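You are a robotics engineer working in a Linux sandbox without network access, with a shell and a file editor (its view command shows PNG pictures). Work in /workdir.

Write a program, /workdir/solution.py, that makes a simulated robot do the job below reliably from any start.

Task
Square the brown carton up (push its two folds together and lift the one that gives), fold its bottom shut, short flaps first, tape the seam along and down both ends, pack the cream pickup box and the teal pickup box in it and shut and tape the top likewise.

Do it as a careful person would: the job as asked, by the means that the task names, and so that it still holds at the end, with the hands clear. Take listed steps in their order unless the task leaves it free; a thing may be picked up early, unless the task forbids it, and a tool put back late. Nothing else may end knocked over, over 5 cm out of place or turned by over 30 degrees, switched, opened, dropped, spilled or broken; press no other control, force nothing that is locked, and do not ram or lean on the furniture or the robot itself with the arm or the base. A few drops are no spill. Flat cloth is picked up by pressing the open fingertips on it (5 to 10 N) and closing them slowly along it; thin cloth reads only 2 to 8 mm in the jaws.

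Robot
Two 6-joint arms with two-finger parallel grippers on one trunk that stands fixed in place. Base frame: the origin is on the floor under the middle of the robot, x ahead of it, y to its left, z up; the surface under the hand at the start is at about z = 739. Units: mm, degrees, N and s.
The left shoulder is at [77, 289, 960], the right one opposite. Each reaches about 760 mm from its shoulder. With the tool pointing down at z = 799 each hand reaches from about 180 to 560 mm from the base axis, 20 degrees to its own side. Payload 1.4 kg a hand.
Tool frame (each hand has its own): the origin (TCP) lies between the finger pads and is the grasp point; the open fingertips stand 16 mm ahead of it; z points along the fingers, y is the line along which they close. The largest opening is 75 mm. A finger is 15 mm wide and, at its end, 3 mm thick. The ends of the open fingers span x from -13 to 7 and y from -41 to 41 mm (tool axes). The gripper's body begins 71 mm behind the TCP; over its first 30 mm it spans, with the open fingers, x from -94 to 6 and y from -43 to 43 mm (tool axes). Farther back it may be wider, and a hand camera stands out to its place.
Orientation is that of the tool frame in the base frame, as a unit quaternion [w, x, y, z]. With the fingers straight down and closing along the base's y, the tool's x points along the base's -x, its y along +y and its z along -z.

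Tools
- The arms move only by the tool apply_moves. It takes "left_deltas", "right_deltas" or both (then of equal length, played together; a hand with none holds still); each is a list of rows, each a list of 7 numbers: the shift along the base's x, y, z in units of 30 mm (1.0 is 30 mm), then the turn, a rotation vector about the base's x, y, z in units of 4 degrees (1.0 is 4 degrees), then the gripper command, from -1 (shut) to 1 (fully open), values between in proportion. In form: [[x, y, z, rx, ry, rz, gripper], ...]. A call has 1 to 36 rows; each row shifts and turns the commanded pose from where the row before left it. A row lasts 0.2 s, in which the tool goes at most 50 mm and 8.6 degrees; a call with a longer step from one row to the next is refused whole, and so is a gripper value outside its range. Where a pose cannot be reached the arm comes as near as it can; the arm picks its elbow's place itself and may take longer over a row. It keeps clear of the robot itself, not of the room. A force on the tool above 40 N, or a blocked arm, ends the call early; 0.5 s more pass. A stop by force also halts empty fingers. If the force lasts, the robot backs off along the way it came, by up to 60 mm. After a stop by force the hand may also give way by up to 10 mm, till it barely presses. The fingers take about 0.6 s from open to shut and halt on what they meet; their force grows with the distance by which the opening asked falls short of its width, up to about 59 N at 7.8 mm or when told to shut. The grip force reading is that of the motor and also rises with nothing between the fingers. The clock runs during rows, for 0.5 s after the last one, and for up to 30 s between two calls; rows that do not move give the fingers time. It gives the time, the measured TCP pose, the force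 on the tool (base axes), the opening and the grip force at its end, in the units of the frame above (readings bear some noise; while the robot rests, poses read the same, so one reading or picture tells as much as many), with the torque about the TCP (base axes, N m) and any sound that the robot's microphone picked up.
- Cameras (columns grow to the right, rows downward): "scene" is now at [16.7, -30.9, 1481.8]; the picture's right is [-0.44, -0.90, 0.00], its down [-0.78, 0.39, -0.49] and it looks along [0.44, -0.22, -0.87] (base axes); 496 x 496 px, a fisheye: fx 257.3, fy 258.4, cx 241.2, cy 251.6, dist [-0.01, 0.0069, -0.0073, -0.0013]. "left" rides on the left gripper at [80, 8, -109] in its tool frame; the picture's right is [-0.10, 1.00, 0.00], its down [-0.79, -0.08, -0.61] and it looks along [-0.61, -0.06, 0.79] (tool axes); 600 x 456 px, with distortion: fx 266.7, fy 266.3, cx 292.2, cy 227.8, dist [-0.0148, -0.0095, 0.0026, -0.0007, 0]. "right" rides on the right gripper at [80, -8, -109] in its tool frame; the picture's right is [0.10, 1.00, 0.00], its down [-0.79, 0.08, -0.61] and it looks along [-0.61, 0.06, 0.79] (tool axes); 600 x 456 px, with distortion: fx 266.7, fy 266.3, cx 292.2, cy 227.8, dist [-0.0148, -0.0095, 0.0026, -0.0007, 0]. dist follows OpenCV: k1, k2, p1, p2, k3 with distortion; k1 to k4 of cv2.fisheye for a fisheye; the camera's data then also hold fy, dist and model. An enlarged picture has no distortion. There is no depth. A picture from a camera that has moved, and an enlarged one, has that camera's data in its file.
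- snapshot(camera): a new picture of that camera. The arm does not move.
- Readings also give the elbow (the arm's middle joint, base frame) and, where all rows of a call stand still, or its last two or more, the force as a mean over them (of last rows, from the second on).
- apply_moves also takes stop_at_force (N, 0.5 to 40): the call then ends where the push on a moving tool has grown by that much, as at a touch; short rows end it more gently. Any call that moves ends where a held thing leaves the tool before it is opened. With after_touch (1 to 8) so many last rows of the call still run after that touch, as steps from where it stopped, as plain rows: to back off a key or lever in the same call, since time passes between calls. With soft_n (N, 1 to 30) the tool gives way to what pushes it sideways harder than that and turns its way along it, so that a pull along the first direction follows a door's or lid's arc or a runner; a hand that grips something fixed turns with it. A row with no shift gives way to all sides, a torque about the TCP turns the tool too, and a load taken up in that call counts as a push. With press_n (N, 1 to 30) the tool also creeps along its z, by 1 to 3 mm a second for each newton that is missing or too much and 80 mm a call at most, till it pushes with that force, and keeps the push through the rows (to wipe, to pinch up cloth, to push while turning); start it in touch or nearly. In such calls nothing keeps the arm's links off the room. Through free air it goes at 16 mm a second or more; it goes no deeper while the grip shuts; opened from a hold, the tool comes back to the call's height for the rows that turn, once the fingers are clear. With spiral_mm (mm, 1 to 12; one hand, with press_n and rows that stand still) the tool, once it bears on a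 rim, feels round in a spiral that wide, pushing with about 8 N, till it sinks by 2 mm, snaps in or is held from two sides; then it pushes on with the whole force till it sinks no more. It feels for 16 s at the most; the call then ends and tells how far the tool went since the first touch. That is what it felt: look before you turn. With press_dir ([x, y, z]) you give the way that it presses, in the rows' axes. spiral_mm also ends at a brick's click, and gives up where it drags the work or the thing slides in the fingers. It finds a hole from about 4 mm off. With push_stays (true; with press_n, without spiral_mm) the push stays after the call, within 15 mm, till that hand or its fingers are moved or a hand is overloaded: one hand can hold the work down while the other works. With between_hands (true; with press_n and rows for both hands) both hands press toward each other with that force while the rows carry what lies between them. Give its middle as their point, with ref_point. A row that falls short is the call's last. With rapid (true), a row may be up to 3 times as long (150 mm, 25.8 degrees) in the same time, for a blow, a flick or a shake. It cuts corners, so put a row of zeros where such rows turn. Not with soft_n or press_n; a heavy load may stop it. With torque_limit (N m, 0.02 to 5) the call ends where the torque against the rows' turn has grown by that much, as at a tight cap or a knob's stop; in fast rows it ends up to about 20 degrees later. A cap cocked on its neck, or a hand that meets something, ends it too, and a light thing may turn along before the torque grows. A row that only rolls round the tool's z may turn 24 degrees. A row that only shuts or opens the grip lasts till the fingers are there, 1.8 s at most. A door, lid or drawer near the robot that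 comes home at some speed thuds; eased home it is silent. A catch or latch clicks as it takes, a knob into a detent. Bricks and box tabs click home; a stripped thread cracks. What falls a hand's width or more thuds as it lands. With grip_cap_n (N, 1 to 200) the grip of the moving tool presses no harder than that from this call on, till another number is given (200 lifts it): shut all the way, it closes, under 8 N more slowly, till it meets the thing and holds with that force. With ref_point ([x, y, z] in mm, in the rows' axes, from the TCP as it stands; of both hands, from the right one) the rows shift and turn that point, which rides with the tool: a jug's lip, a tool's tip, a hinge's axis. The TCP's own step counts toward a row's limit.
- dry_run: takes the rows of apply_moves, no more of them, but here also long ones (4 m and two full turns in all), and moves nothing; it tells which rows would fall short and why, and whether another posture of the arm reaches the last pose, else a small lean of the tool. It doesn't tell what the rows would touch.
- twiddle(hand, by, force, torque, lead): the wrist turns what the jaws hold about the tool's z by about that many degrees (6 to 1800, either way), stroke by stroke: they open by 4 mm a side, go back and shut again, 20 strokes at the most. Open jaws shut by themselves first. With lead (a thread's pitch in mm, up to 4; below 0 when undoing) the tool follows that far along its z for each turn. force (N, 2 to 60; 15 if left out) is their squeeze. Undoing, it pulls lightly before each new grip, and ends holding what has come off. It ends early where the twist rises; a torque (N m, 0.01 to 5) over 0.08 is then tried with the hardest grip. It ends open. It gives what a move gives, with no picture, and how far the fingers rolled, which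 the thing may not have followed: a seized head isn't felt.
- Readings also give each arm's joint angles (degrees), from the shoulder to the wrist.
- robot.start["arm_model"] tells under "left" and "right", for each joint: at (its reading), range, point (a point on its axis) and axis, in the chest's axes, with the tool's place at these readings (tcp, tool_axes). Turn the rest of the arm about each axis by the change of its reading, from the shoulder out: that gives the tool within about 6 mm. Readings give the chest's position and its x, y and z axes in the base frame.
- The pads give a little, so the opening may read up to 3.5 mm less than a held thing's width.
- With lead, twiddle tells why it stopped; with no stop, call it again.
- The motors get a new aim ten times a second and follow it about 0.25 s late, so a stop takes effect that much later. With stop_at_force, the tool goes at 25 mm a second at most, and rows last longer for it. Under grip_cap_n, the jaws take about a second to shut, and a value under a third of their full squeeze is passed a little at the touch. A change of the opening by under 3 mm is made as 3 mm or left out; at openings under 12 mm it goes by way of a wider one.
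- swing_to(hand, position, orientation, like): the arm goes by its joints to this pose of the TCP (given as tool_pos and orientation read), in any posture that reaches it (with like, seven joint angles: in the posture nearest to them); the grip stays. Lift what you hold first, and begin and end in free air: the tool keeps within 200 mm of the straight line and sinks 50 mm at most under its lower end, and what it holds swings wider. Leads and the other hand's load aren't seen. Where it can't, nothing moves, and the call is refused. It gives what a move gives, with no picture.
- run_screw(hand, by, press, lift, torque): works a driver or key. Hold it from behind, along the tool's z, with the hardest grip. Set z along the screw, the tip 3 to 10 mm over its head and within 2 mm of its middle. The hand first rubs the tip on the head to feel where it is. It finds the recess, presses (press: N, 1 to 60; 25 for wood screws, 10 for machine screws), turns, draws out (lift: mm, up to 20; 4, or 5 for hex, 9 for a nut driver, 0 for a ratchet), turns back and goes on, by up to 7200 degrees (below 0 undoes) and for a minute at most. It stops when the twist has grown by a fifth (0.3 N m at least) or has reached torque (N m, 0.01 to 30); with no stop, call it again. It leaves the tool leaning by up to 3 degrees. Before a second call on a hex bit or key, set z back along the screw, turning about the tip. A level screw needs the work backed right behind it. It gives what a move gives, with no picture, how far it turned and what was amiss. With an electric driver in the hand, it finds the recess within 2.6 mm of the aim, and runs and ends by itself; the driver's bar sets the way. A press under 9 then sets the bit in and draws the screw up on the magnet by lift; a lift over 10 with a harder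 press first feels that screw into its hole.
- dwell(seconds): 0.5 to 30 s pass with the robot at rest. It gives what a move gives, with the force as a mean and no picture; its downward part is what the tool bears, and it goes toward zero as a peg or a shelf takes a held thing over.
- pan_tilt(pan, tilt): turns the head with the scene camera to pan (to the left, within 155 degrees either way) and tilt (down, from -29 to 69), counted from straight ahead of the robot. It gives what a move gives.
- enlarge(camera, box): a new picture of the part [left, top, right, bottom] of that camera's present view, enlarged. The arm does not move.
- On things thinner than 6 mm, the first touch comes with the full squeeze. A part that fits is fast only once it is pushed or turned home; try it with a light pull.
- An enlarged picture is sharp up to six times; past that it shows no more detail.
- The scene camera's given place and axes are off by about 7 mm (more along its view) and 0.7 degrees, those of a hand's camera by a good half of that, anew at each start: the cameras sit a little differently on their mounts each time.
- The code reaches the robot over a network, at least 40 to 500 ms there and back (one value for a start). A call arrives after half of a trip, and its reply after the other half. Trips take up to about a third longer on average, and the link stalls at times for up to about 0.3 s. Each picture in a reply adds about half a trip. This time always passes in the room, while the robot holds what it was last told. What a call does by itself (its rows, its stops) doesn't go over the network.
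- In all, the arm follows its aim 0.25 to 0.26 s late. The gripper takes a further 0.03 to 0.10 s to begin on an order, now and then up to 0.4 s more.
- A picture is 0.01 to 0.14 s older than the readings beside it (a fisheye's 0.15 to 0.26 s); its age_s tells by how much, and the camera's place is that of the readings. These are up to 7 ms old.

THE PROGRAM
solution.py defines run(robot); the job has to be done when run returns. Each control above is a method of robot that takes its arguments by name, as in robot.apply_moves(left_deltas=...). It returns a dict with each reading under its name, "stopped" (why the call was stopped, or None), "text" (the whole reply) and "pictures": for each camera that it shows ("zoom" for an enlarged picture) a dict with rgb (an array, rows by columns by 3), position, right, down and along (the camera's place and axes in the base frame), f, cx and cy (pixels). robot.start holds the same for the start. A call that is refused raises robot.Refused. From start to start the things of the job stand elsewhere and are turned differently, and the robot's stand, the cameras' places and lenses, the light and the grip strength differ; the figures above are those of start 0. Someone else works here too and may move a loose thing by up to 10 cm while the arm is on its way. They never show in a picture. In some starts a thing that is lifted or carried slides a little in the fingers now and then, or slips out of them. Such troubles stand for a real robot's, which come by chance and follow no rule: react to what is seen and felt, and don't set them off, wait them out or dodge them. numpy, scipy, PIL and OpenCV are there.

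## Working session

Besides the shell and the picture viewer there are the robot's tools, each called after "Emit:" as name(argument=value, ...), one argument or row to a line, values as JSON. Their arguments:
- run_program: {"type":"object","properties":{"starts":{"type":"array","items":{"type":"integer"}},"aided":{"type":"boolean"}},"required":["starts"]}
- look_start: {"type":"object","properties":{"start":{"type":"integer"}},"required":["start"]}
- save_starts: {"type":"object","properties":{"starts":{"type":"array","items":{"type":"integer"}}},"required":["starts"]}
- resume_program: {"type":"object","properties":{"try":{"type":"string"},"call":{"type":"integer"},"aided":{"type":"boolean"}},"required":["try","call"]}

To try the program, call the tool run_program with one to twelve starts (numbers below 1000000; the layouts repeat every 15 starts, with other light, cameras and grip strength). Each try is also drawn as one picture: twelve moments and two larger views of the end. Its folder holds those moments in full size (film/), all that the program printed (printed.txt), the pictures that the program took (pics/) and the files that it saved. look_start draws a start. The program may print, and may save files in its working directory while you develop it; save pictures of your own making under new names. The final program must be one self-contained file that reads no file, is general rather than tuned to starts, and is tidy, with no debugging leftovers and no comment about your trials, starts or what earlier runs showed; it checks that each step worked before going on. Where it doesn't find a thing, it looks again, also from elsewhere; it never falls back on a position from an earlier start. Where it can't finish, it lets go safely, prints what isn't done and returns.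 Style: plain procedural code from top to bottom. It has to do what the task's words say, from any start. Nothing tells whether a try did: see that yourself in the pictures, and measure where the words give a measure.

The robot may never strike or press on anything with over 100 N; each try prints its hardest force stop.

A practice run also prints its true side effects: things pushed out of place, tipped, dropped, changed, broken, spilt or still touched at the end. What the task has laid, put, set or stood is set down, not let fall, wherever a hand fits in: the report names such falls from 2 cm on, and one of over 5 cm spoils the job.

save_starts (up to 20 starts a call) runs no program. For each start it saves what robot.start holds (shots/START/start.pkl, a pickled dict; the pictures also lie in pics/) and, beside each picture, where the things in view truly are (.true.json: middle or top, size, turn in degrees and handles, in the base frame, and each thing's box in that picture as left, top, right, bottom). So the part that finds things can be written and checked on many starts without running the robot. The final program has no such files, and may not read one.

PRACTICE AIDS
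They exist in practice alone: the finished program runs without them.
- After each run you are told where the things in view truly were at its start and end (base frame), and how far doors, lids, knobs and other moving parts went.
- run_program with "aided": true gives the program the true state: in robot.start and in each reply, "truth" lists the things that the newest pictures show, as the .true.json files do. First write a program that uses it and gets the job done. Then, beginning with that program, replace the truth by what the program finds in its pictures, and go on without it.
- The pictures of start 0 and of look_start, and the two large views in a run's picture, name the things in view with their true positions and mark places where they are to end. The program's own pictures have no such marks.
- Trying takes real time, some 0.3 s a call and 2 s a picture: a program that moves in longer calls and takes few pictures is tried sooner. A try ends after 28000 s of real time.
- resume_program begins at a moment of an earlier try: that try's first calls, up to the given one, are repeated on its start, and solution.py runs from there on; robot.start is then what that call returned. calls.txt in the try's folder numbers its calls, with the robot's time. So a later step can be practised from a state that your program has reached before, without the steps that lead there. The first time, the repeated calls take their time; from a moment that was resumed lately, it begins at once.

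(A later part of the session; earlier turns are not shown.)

```bash
cd /workdir; wc src/*.py
```

```text
  326  1934 13847 src/a_arm.py
  173  1168  9204 src/b_cam.py
  119   902  6912 src/c_fit.py
  228  1692 11932 src/d_see.py
  258  1618 12287 src/e_take.py
  107   808  5644 src/f_square.py
  198  1266  9660 src/g_fold.py
  146   850  6508 src/h_tape.py
   85   511  3834 src/i_pack.py
   44   131  1291 src/j_run.py
 1684 10880 81119 total
```

```bash
cd /workdir; cat src/a_arm.py src/b_cam.py
```

```text
"""Erects a flat carton, tapes its bottom, packs two boxes in it and tapes its top.

Units are mm, degrees, N and s. Poses are true poses in the base frame unless they are called readings.
"""
import contextlib
import itertools

import cv2
import numpy as np
from scipy.spatial.transform import Rotation

X, Y, Z = np.eye(3)
HANDS = ("left", "right")
SIDE = {"left": 1, "right": -1}

# Joints: azimuth, shoulder, elbow, wrist pitch, wrist yaw, roll.
LOW = np.array([-140, -88, 16, -88, -88, -118.0])
HIGH = np.array([140, 118, 175, 88, 88, 118.0])
GIVE = np.degrees(1 / np.array([80, 80, 80, 10, 10, 10.0]))   # degrees per N m
STICTION = np.array([0.28, 0.7, 0.55, 0.43, 0.5, 0.38])       # degrees by which a joint trails its command
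WRIST = np.array([-44, 0, -166.3])                            # in the tool frame
TCP, TIP = np.array([[0, 0, 0], [-3, 0, 16.0]])
TOE, HEEL = TIP + 10 * X, TIP - 10 * X                        # the tip's corners toward and away from the camera
NO_PUSH, NO_LOAD = np.zeros(6), (0, TCP)
PARK = (12, 5, 88, 70, 0, 0)

world = {}
arms = {}
things = {}


class Failed(Exception):
    """A step could not be done."""


class Disturbed(Failed):
    """A step was broken off: an arm was stopped, or a thing has slipped or been moved."""


# ---------------------------------------------------------------- geometry

def unit(v):
    v = np.asarray(v, float)
    return v / np.linalg.norm(v, axis=-1, keepdims=True)


def norm(v):
    return np.linalg.norm(v, axis=-1)


def sin(a):
    return np.sin(np.radians(a))


def cos(a):
    return np.cos(np.radians(a))


def wrap(a, period=360):
    return (a + period / 2) % period - period / 2


def heading(a):
    return np.array([cos(a), sin(a), 0.0])


def azimuth(v):
    return float(np.degrees(np.arctan2(v[1], v[0])))


def turn(vector):
    return Rotation.from_rotvec(np.radians(vector)).as_matrix()


def turn_of(matrix):
    return np.degrees(Rotation.from_matrix(matrix).as_rotvec())


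def frame(z, x):
    """Tool axes with the fingers along z and the camera toward x."""
    z = unit(z)
    x = unit(x - z * (x @ z))
    return np.column_stack([x, np.cross(z, x), z])


def leaning(toward, tilt):
    """Tool axes with the fingers tilted from straight down toward a level direction, the camera underneath."""
    return frame(toward * sin(tilt) - Z * cos(tilt), -toward * cos(tilt) - Z * sin(tilt))


# ---------------------------------------------------------------- the arms' model

def forward(hand, q):
    """The tool's position and axes, and a point and the axis of each joint."""
    base = world["chest"] + [60, 300 * SIDE[hand], 0]
    out, across = heading(q[0]), heading(q[0] + 90)
    bend, pitch = q[1] + q[2], q[1] + q[2] + q[3] - 90
    shoulder = base + 20 * out
    elbow = shoulder + 264 * (out * sin(q[1]) + Z * cos(q[1]))
    forearm = elbow + out * (245 * sin(bend) - 60 * cos(bend)) + Z * (245 * cos(bend) + 60 * sin(bend))
    ahead, up = out * cos(pitch) - Z * sin(pitch), out * sin(pitch) + Z * cos(pitch)
    wrist = forearm + 74 * ahead
    z, side = ahead * cos(q[4]) + across * sin(q[4]), across * cos(q[4]) - ahead * sin(q[4])
    axes = np.column_stack([side * sin(q[5]) - up * cos(q[5]), side * cos(q[5]) + up * sin(q[5]), z])
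    return (wrist - axes @ WRIST, axes, np.array([base, shoulder, elbow, forearm, wrist, wrist]),
            np.array([Z, across, across, across, up, z]))


def inverse(hand, p, axes):
    """The joint angles for a pose, and how far they are from their limits (below 0: out of reach)."""
    wrist = p + axes @ WRIST - world["chest"] - [60, 300 * SIDE[hand], 0]
    az = azimuth(wrist)
    local = turn(-az * Z) @ axes
    yaw = np.degrees(np.arcsin(np.clip(local[1, 2], -1, 1)))
    pitch = np.degrees(np.arctan2(-local[2, 2], local[0, 2]))
    x = (turn(pitch * Y) @ turn(yaw * Z)).T @ local[:, 0]
    r, height = np.hypot(wrist[0], wrist[1]) - 20 - 74 * cos(pitch), wrist[2] + 74 * sin(pitch)
    upper, lower = 264, np.hypot(245, 60)
    d = np.clip(np.hypot(r, height), 30, upper + lower - 1)
    shoulder = np.degrees(np.arctan2(r, height) - np.arccos((upper ** 2 + d * d - lower ** 2) / (2 * upper * d)))
    elbow = 180 + np.degrees(np.arctan2(60, 245) - np.arccos((upper ** 2 + lower ** 2 - d * d) / (2 * upper * lower)))
    q = np.array([az, shoulder, elbow, wrap(pitch + 90 - shoulder - elbow), yaw, np.degrees(np.arctan2(x[1], -x[2]))])
    beyond = np.hypot(r, height) - d
    return q, -beyond if beyond > 0 else min((q - LOW).min(), (HIGH - q).min())


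def from_shoulder(hand, place):
    return np.array([place[0] - 60, place[1] - 300 * SIDE[hand], 0])


def torques(hand, q, push):
    """The joint torques that the arm's weight puts on it, and those that a push and the load in the hand call for."""
    p, axes, points, pins = forward(hand, q)
    masses = [((points[1] + points[2]) / 2, 12, 1), ((points[2] + points[3]) / 2, 9, 2), (points[4], 4, 3),
              (p + axes @ [-44, 0, -130], 3.5, 4), (p + axes @ [-35, 0, -80], 6, 5)]
    levers = np.cross(pins, Z)
    own = sum(((at - points) * levers).sum(1) * weight * (np.arange(6) <= link) for at, weight, link in masses)
    weight, at = arms[hand]["load"]
    asked = np.cross(pins, p - points) @ push[:3] + pins @ push[3:] - ((p + axes @ at - points) * levers).sum(1) * weight
    return own / 1000, asked / 1000


def flex(torque):
    """How far the links lie past their motors under these torques."""
    return 0.07 * GIVE * torque + 0.17 * np.tanh(torque / 0.15)


def reading(hand):
    w, x, y, z = world["reply"][hand + "_orientation"]
    return np.array(world["reply"][hand + "_tool_pos"], float), Rotation.from_quat([x, y, z, w]).as_matrix()


def gap(hand):
    return world["reply"][hand + "_finger_gap"]


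def strain(hand):
    """The torques that the soft joints bear, told from how far they stand off their commands."""
    arm = arms[hand]
    return (inverse(hand, *arm["command"])[0] - inverse(hand, *reading(hand))[0] - arm["lag"]) / GIVE


def where(hand, at=None):
    """The tool's true pose, or the true place of a point of it."""
    q = inverse(hand, *reading(hand))[0]
    p, axes = forward(hand, q + arms[hand]["offset"] + flex(torques(hand, q, NO_PUSH)[0] - strain(hand)))[:2]
    p = p + arms[hand]["stand"]
    return (p, axes) if at is None else p + axes @ at


# ---------------------------------------------------------------- moving

def aim(place, axes, opening=None, force=(0, 0, 0), at=TIP):
    """A waypoint: the tool's point `at` is at `place` and presses with `force`; the jaws stand `opening` apart."""
    lever = axes @ at
    return np.asarray(place, float) - lever, axes, opening, np.r_[force, np.cross(lever, force)]


def shifted(hand, shift=(0, 0, 0), opening=None):
    """A waypoint without a push, beside the last one."""
    p, axes = arms[hand]["goal"][:2]
    return p + shift, axes, opening, NO_PUSH


def lowest(axes):
    """The lowest corner of the shut fingertips."""
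    return min((corner + side * Y for corner in (TOE, HEEL) for side in (-3, 3)), key=lambda corner: axes[2] @ corner)


def leeway(hand, waypoints):
    """Like margin, but also minding the robot's front beam and the wall on the left."""
    worst = margin(hand, waypoints)
    for p, axes, *_ in waypoints:
        parts = np.array([*forward(hand, inverse(hand, p, axes)[0])[2][3:5], p + axes @ [-50, 0, -86], p + axes @ [80, 0, -109]])
        from_wall = (world["wall"][0] - parts) @ world["wall"][1] - [90, 75, 65, 35]
        worst = min(worst, from_wall.min() / 2, (np.maximum(parts[:, 0] - 150, parts[:, 2] - 925) - [45, 45, 50, 20]).min() / 2)
    return worst


def margin(hand, waypoints):
    return min(inverse(hand, *w[:2])[1] for w in waypoints)


def command_for(hand, p, axes, push):
    """The command that brings the tool truly to a pose, allowing for offsets, softness and friction."""
    arm = arms[hand]
    q = inverse(hand, p - arm["stand"], axes)[0]
    own, asked = torques(hand, q, push)
    motor = q - arm["offset"] - flex(own - asked)
    arm["lag"] = np.clip(arm["lag"] + 2 * (motor - arm["motor"]), -STICTION, STICTION)
    arm["motor"] = motor
    return forward(hand, np.clip(motor + GIVE * asked + arm["lag"], LOW + 1, HIGH - 1))[:2]


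def send(rows, **options):
    """Plays rows of apply_moves. Returns whether all of them ran."""
    for first in range(0, len(next(iter(rows.values()))), 36):
        part = {hand: np.array(rows[hand][first:first + 36]) for hand in rows}
        reply = world["reply"] = world["robot"].apply_moves(**{hand + "_deltas": part[hand].tolist() for hand in part}, **options)
        if reply["stopped"]:
            after_stop(reply["stopped"], all(hand in rows and arms[hand]["goal"][3].any() for hand in HANDS))
            return False
        if "out of reach" in reply["text"] or "would meet" in reply["text"]:
            for hand in rows:
                take_stock(hand, arms[hand]["goal"][3])
            return False
        for hand in rows:
            for row in part[hand]:
                p, axes = arms[hand]["command"]
                arms[hand]["command"] = p + row[:3] * 30, turn(row[3:6] * 4) @ axes
    return True


def after_stop(why, squeezing):
    """Notes where a lost thing fell. Only hands that seem blocked by the thing between them may go on."""
    for hand, arm in arms.items():
        take_stock(hand)
        if arm["holds"] and "left the tool" in why and hand + " hand" in why:
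            (name, grasp), (p, axes) = arm["holds"], where(hand)
            swing, values = axes @ grasp[1].T, things[name]
            things[name] = np.r_[on_table(p + swing @ (values[:3] - grasp[0])), azimuth(swing @ heading(values[3])), values[4:]]
            arm.update(holds=None, load=NO_LOAD)
            take_stock(hand)
    if not (squeezing and "blocked (hand on" in why):
        raise Disturbed("an arm " + why)


def take_stock(hand, push=NO_PUSH):
    """Starts the bookkeeping of a hand afresh from its readings."""
    arm, q = arms[hand], inverse(hand, *reading(hand))[0]
    arm.update(command=forward(hand, q + GIVE * torques(hand, q, push)[1])[:2], lag=np.zeros(6), motor=q)
    arm["goal"] = (*where(hand), arm["goal"][2], push)


def move(left=None, right=None, speed=150, rate=36, **options):
    """Takes the hands through waypoints in step. After one that they cannot reach, they go on to the next."""
    paths = {hand: path if isinstance(path, list) else [path] for hand, path in zip(HANDS, (left, right)) if path}
    last = {hand: arms[hand]["command"] for hand in paths}
    rows = {hand: [] for hand in paths}
    for i in range(max(len(path) for path in paths.values())):
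        legs = {}
        for hand, path in paths.items():
            a, b = arms[hand]["goal"], path[min(i, len(path) - 1)]
            b = arms[hand]["goal"] = (b[0], b[1], a[2] if b[2] is None else b[2], b[3])
            legs[hand] = a, b, turn_of(b[1] @ a[1].T)
        count = max(1 + int(5 * max(norm(b[0] - a[0]) / speed, norm(twist) / rate, norm(b[3][:3] - a[3][:3]) / 16))
                    for a, b, twist in legs.values())
        for s in np.arange(1, count + 1) / count:
            steps = {}
            for hand, (a, b, twist) in legs.items():
                p, axes = command_for(hand, a[0] + s * (b[0] - a[0]), turn(s * twist) @ a[1], a[3] + s * (b[3] - a[3]))
                steps[hand] = np.r_[(p - last[hand][0]) / 30, turn_of(axes @ last[hand][1].T) / 4]
                last[hand] = p, axes
            parts = max(1 + int(max(norm(step[:3]) / 1.6, norm(step[3:]) / 2.1)) for step in steps.values())
            for hand, step in steps.items():
                rows[hand] += [np.r_[step / parts, np.clip(legs[hand][1][2] / 37.5 - 1, -1, 1)]] * parts
    if not send(rows, **options):
        lead = max(paths, key=lambda hand: len(paths[hand]))
        passed = 1 + np.argmin([norm(waypoint[0] - where(lead)[0]) for waypoint in paths[lead]])
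        if passed < len(paths[lead]):
            move(**{hand: path[passed:] or path[-1] for hand, path in paths.items()}, speed=speed, rate=rate, **options)


def move_both(pairs, **how):
    move([pair[0] for pair in pairs], [pair[1] for pair in pairs], **how)


def by_joints(hand, waypoint):
    """Waypoints that lead from the last one to this one with all joints turning evenly."""
    a, b = inverse(hand, *arms[hand]["goal"][:2])[0], inverse(hand, *waypoint[:2])[0]
    return [(*forward(hand, a + (b - a) * s)[:2], waypoint[2], NO_PUSH) for s in (0.2, 0.4, 0.6, 0.8)] + [waypoint]


def posture(hand, q, opening=0):
    """The waypoint at the left arm's joint angles q, mirrored for the right arm."""
    side = SIDE[hand]
    return (*forward(hand, np.array(q, float) * [side, 1, 1, 1, side, side])[:2], opening, NO_PUSH)


def fly(**goals):
    """Takes hands through free air to their goals, and there corrects the bookkeeping of their commands."""
    move(**{hand: by_joints(hand, goal) for hand, goal in goals.items()}, speed=220, rate=42)
    for hand, goal in goals.items():
        arm = arms[hand]
        (p, axes), (due, due_axes) = reading(hand), forward(hand, arm["motor"])[:2]
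        if norm(p - due) > 4 or norm(turn_of(axes @ due_axes.T)) > 1.2:
            arm["command"] = arm["command"][0] + p - due, axes @ due_axes.T @ arm["command"][1]


def park(*hands):
    if hands:
        fly(**{hand: posture(hand, PARK, None) for hand in hands})


def wait(seconds):
    world["reply"] = world["robot"].dwell(seconds=seconds)


def set_up(robot):
    world.update({"robot": robot, "reply": robot.start, "chest": np.array(robot.start["chest position"], float), "taped ends": 0})
    for hand in HANDS:
        arms[hand] = {"offset": np.zeros(6), "mount": np.zeros(6), "stand": np.zeros(3), "load": NO_LOAD, "holds": None,
                      "goal": (None, None, gap(hand))}
        take_stock(hand)


# ---------------------------------------------------------------- cameras

def picture(reply):
    """The one picture of a reply, with its camera as given."""
    given = next(iter(reply["pictures"].values()))
    u, _, v = np.linalg.svd(np.column_stack([given["right"], given["down"], given["along"]]))
    return {"rgb": np.ascontiguousarray(given["rgb"]), "place": np.array(given["position"], float), "axes": u @ v,
            "focal": np.array([given["f"], given.get("fy", given["f"])]), "middle": np.array([given["cx"], given["cy"]]),
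            "model": given.get("model"), "dist": given.get("dist"), "arms": arm_blocks()}


def project(pic, points):
    local = (points - pic["place"]) @ pic["axes"]
    x, y, z = local[..., 0], local[..., 1], local[..., 2]
    if pic["model"] == "fisheye":
        r = np.hypot(x, y) + 1e-9
        angle = np.arctan2(r, z)
        scale = angle * np.polyval([*pic["dist"][::-1], 1], angle ** 2) / r
        x, y = x * scale, y * scale
    else:
        x, y = x / np.maximum(z, 1e-3), y / np.maximum(z, 1e-3)
        if pic["model"] == "radial":
            k1, k2, p1, p2, k3 = pic["dist"]
            r2 = np.minimum(x * x + y * y, 3)
            scale = np.polyval([k3, k2, k1, 1], r2)
            x, y = x * scale + 2 * p1 * x * y + p2 * (r2 + 2 * x * x), y * scale + p1 * (r2 + 2 * y * y) + 2 * p2 * x * y
    return np.stack([x, y], -1) * pic["focal"] + pic["middle"]


def sample(image, pixels):
    pixels = pixels.astype(np.float32)
    return cv2.remap(image, pixels[..., 0], pixels[..., 1], cv2.INTER_LINEAR)


def sheet(corner, across, down, width, height):
    """A grid of points on a plane."""
    return corner + np.arange(width)[None, :, None] * across + np.arange(height)[:, None, None] * down


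def head_corrected(pic, error):
    return {**pic, "place": pic["place"] + error[:3], "axes": turn(error[3:]) @ pic["axes"]}


def hand_corrected(pic, arm):
    """A hand's picture with its camera put where it truly was."""
    hand, q = pic["hand"], pic["joints"]
    (p0, axes0), (p1, axes1) = forward(hand, q)[:2], forward(hand, q + arm["offset"] + pic["flex"])[:2]
    return {**pic, "place": p1 + arm["stand"] + axes1 @ (axes0.T @ (pic["place"] - p0) + arm["mount"][:3]),
            "axes": axes1 @ turn(arm["mount"][3:]) @ axes0.T @ pic["axes"]}


def look(at, radius):
    """An enlarged picture from the head of what lies within a radius of a place."""
    wide = world["wide"]
    half = np.degrees(np.arctan(radius / norm(at - wide["place"]))) * np.radians(wide["focal"][0])
    middle = np.clip(project(wide, np.array(at, float)), half, wide["rgb"].shape[0] - half - 1)
    box = np.r_[middle - half, middle + half].astype(int).tolist()
    return head_corrected(picture(world["robot"].enlarge(camera="scene", box=box)), world["head error"])


def look_from(hand):
    """A picture from a hand, with its camera as read."""
    q = inverse(hand, *reading(hand))[0]
    bent = flex(torques(hand, q, NO_PUSH)[0] - strain(hand)) - [0.16 * arms[hand]["lag"][0] / STICTION[0], 0, 0, 0, 0, 0]
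    return {**picture(world["robot"].snapshot(camera=hand)), "hand": hand, "joints": q, "flex": bent}


# ---------------------------------------------------------------- calibration

def features(pic, plane):
    """Upright SIFT features of a picture laid on a plane: their places on it, their pixels and their descriptors."""
    pixels = project(pic, sheet(*plane))
    grey = cv2.cvtColor(pic["rgb"], cv2.COLOR_RGB2GRAY)
    free = np.full(grey.shape, 255, np.uint8)
    if "hand" in pic:
        cv2.fillPoly(free, [np.array([(290, 180), (390, 320), (470, 330), (470, 456), (110, 456), (110, 330), (190, 320)])], 0)
    flat, sift = sample(grey, pixels), cv2.SIFT_create(contrastThreshold=0.02)
    found = sift.detect(flat, cv2.erode(sample(free, pixels), np.ones((9, 9), np.uint8)))
    found = list({k.pt: cv2.KeyPoint(*k.pt, k.size, 0, k.response, k.octave) for k in found if k.size < 20}.values())
    if not found:
        return np.zeros((0, 3)), np.zeros((0, 2)), np.zeros((0, 128))
    found, descriptors = sift.compute(flat, found)
    places = plane[0] + np.array([k.pt for k in found]) @ np.array(plane[1:3])
    return places, project(pic, places), descriptors


def match(heads, views):
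    """Features of the head's pictures, and their sightings in the hands' pictures as (view, feature, column, row)."""
    slope = unit([0.25, 0, 1])
    planes = [(np.array([800, 600, 750.0]), -Y, -X, 1300, 650), (np.array([620, 350, 740]) + slope * 380, -Y, -slope, 700, 480)]
    eye, points, sightings = heads[0]["place"], [], []
    for plane in planes:
        places, _, known = (np.vstack(part) for part in zip(*(features(pic, plane) for pic in heads)))
        for i, view in enumerate(views):
            seen, pixels, descriptors = features(view, plane)
            unlike = np.sqrt(np.maximum(0, (descriptors ** 2).sum(1)[:, None] + (known ** 2).sum(1) - 2 * descriptors @ known.T))
            off_plane = abs(unit(seen - view["place"]) @ unit(np.cross(places - eye, view["place"] - eye)).T)
            unlike[(off_plane > 0.16) | (norm(seen[:, None] - places) > 170)] = 1e4
            for row, pixel in zip(unlike, pixels):
                j = row.argmin()
                if row[j] < 230 and row[j] < 0.75 * row[norm(places - places[j]) > 4].min():
                    sightings.append((i, len(points) + j, *pixel))
        points += list(places)
    return np.array(points), np.array(sightings)


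def arm_errors(errors, hand):
    own = errors[6 + 15 * HANDS.index(hand):]
    return {"offset": own[:6], "mount": own[6:12], "stand": own[12:15]}


def adjust(eye, views, points, sightings):
    """Fits joint offsets, camera mounts and feature depths to the sightings. Also counts each view's good ones."""
    view = sightings[:, 0].astype(int)
    used, point = np.unique(sightings[:, 1].astype(int), return_inverse=True)
    rays, guess = unit(points[used] - eye), norm(points[used] - eye)
    spread = np.array([5, 4, 6] + [0.4] * 3 + ([1, 0.7, 0.7, 2, 2, 2] + [2.3] * 3 + [0.23] * 3 + [7] * 3) * 2)

    def places(errors, depth):
        return eye + errors[:3] + rays @ turn(errors[3:6]).T * depth[:, None]

    def misses(errors, depth):
        spots, result = places(errors, depth), np.zeros((len(view), 2))
        for i, pic in enumerate(views):
            result[view == i] = project(hand_corrected(pic, arm_errors(errors, pic["hand"])), spots[point[view == i]])
        return np.clip(result - sightings[:, 2:], -300, 300)

    errors, depth = np.zeros(36), guess.copy()
    for scale in np.repeat([25, 10, 4, 2, 1.2], 4):
        miss = misses(errors, depth)
        weight = 1 / (1 + (norm(miss) / scale) ** 2) ** 2 / scale ** 2
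        weight *= np.minimum(1, 25 / (np.bincount(view, weight) * scale ** 2 + 1))[view]
        by_error = np.stack([(misses(errors + step * 1e-3, depth) - miss) * 1e3 for step in np.eye(36)], -1)
        by_depth = (misses(errors, depth + 1e-3) - miss) * 1e3
        link = np.zeros((len(depth), 36))
        np.add.at(link, point, np.einsum("n,nki,nk->ni", weight, by_error, by_depth))
        firmness = np.bincount(point, weight * (by_depth ** 2).sum(1)) + 1e-5
        pull = np.bincount(point, weight * (by_depth * miss).sum(1)) + 1e-5 * (depth - guess)
        normal = np.einsum("n,nki,nkj->ij", weight, by_error, by_error) + np.diag(spread ** -2.0) - link.T @ (link / firmness[:, None])
        slope = np.einsum("n,nki,nk->i", weight, by_error, miss) + errors / spread ** 2 - link.T @ (pull / firmness)
        step = -np.linalg.solve(normal, slope)
        errors, depth = errors + step, depth + np.clip(-(pull + link @ step) / firmness, -60, 60)
    return errors, np.bincount(view, norm(misses(errors, depth)) < 2, len(views))


SURVEY = [(-6, 19, 95, 65, -16, -5), (-29, 24, 90, 68, -10, -11), (-21, 26, 104, 50, -28, 22), (-15, 22, 79, 80, 17, 70),
          (-20, 20, 106, 50, 9, 93), (-35, 1, 119, 27, 33, 62), (-13, 7, 129, 26, -6, -19), (-14, 32, 101, 58, -13, -46),
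          (-7, 16, 112, 41, -48, -69), (0, 5, 129, 15, -46, -67)]


def calibrate():
    """Finds the joints' offsets and the cameras' true places from what all three cameras see of the table."""
    world["robot"].pan_tilt(pan=0, tilt=62)
    park(*HANDS)
    world.update({"wide": picture(world["robot"].snapshot(camera="scene")), "head error": np.zeros(6)})
    heads = [look(np.array([540, y, 780]), 340) for y in (200, -220)]
    views = []
    for q in SURVEY:
        fly(**{hand: posture(hand, q) for hand in HANDS})
        wait(0.5)
        views += [look_from(hand) for hand in HANDS]
    park(*HANDS)
    errors, counts = adjust(heads[0]["place"], views, *match(heads, views))
    for i, hand in enumerate(HANDS):
        if (counts[i::2] >= 8).sum() < 4:
            raise Failed("the %s hand's camera could not be matched to the head's" % hand)
        arms[hand].update(arm_errors(errors, hand))
        arms[hand]["goal"] = (*where(hand), 0, NO_PUSH)
    world["head error"] = errors[:6]
    world["wide"] = head_corrected(world["wide"], errors[:6])
    return [head_corrected(pic, errors[:6]) for pic in heads] + [hand_corrected(pic, arms[pic["hand"]]) for pic in views]
```

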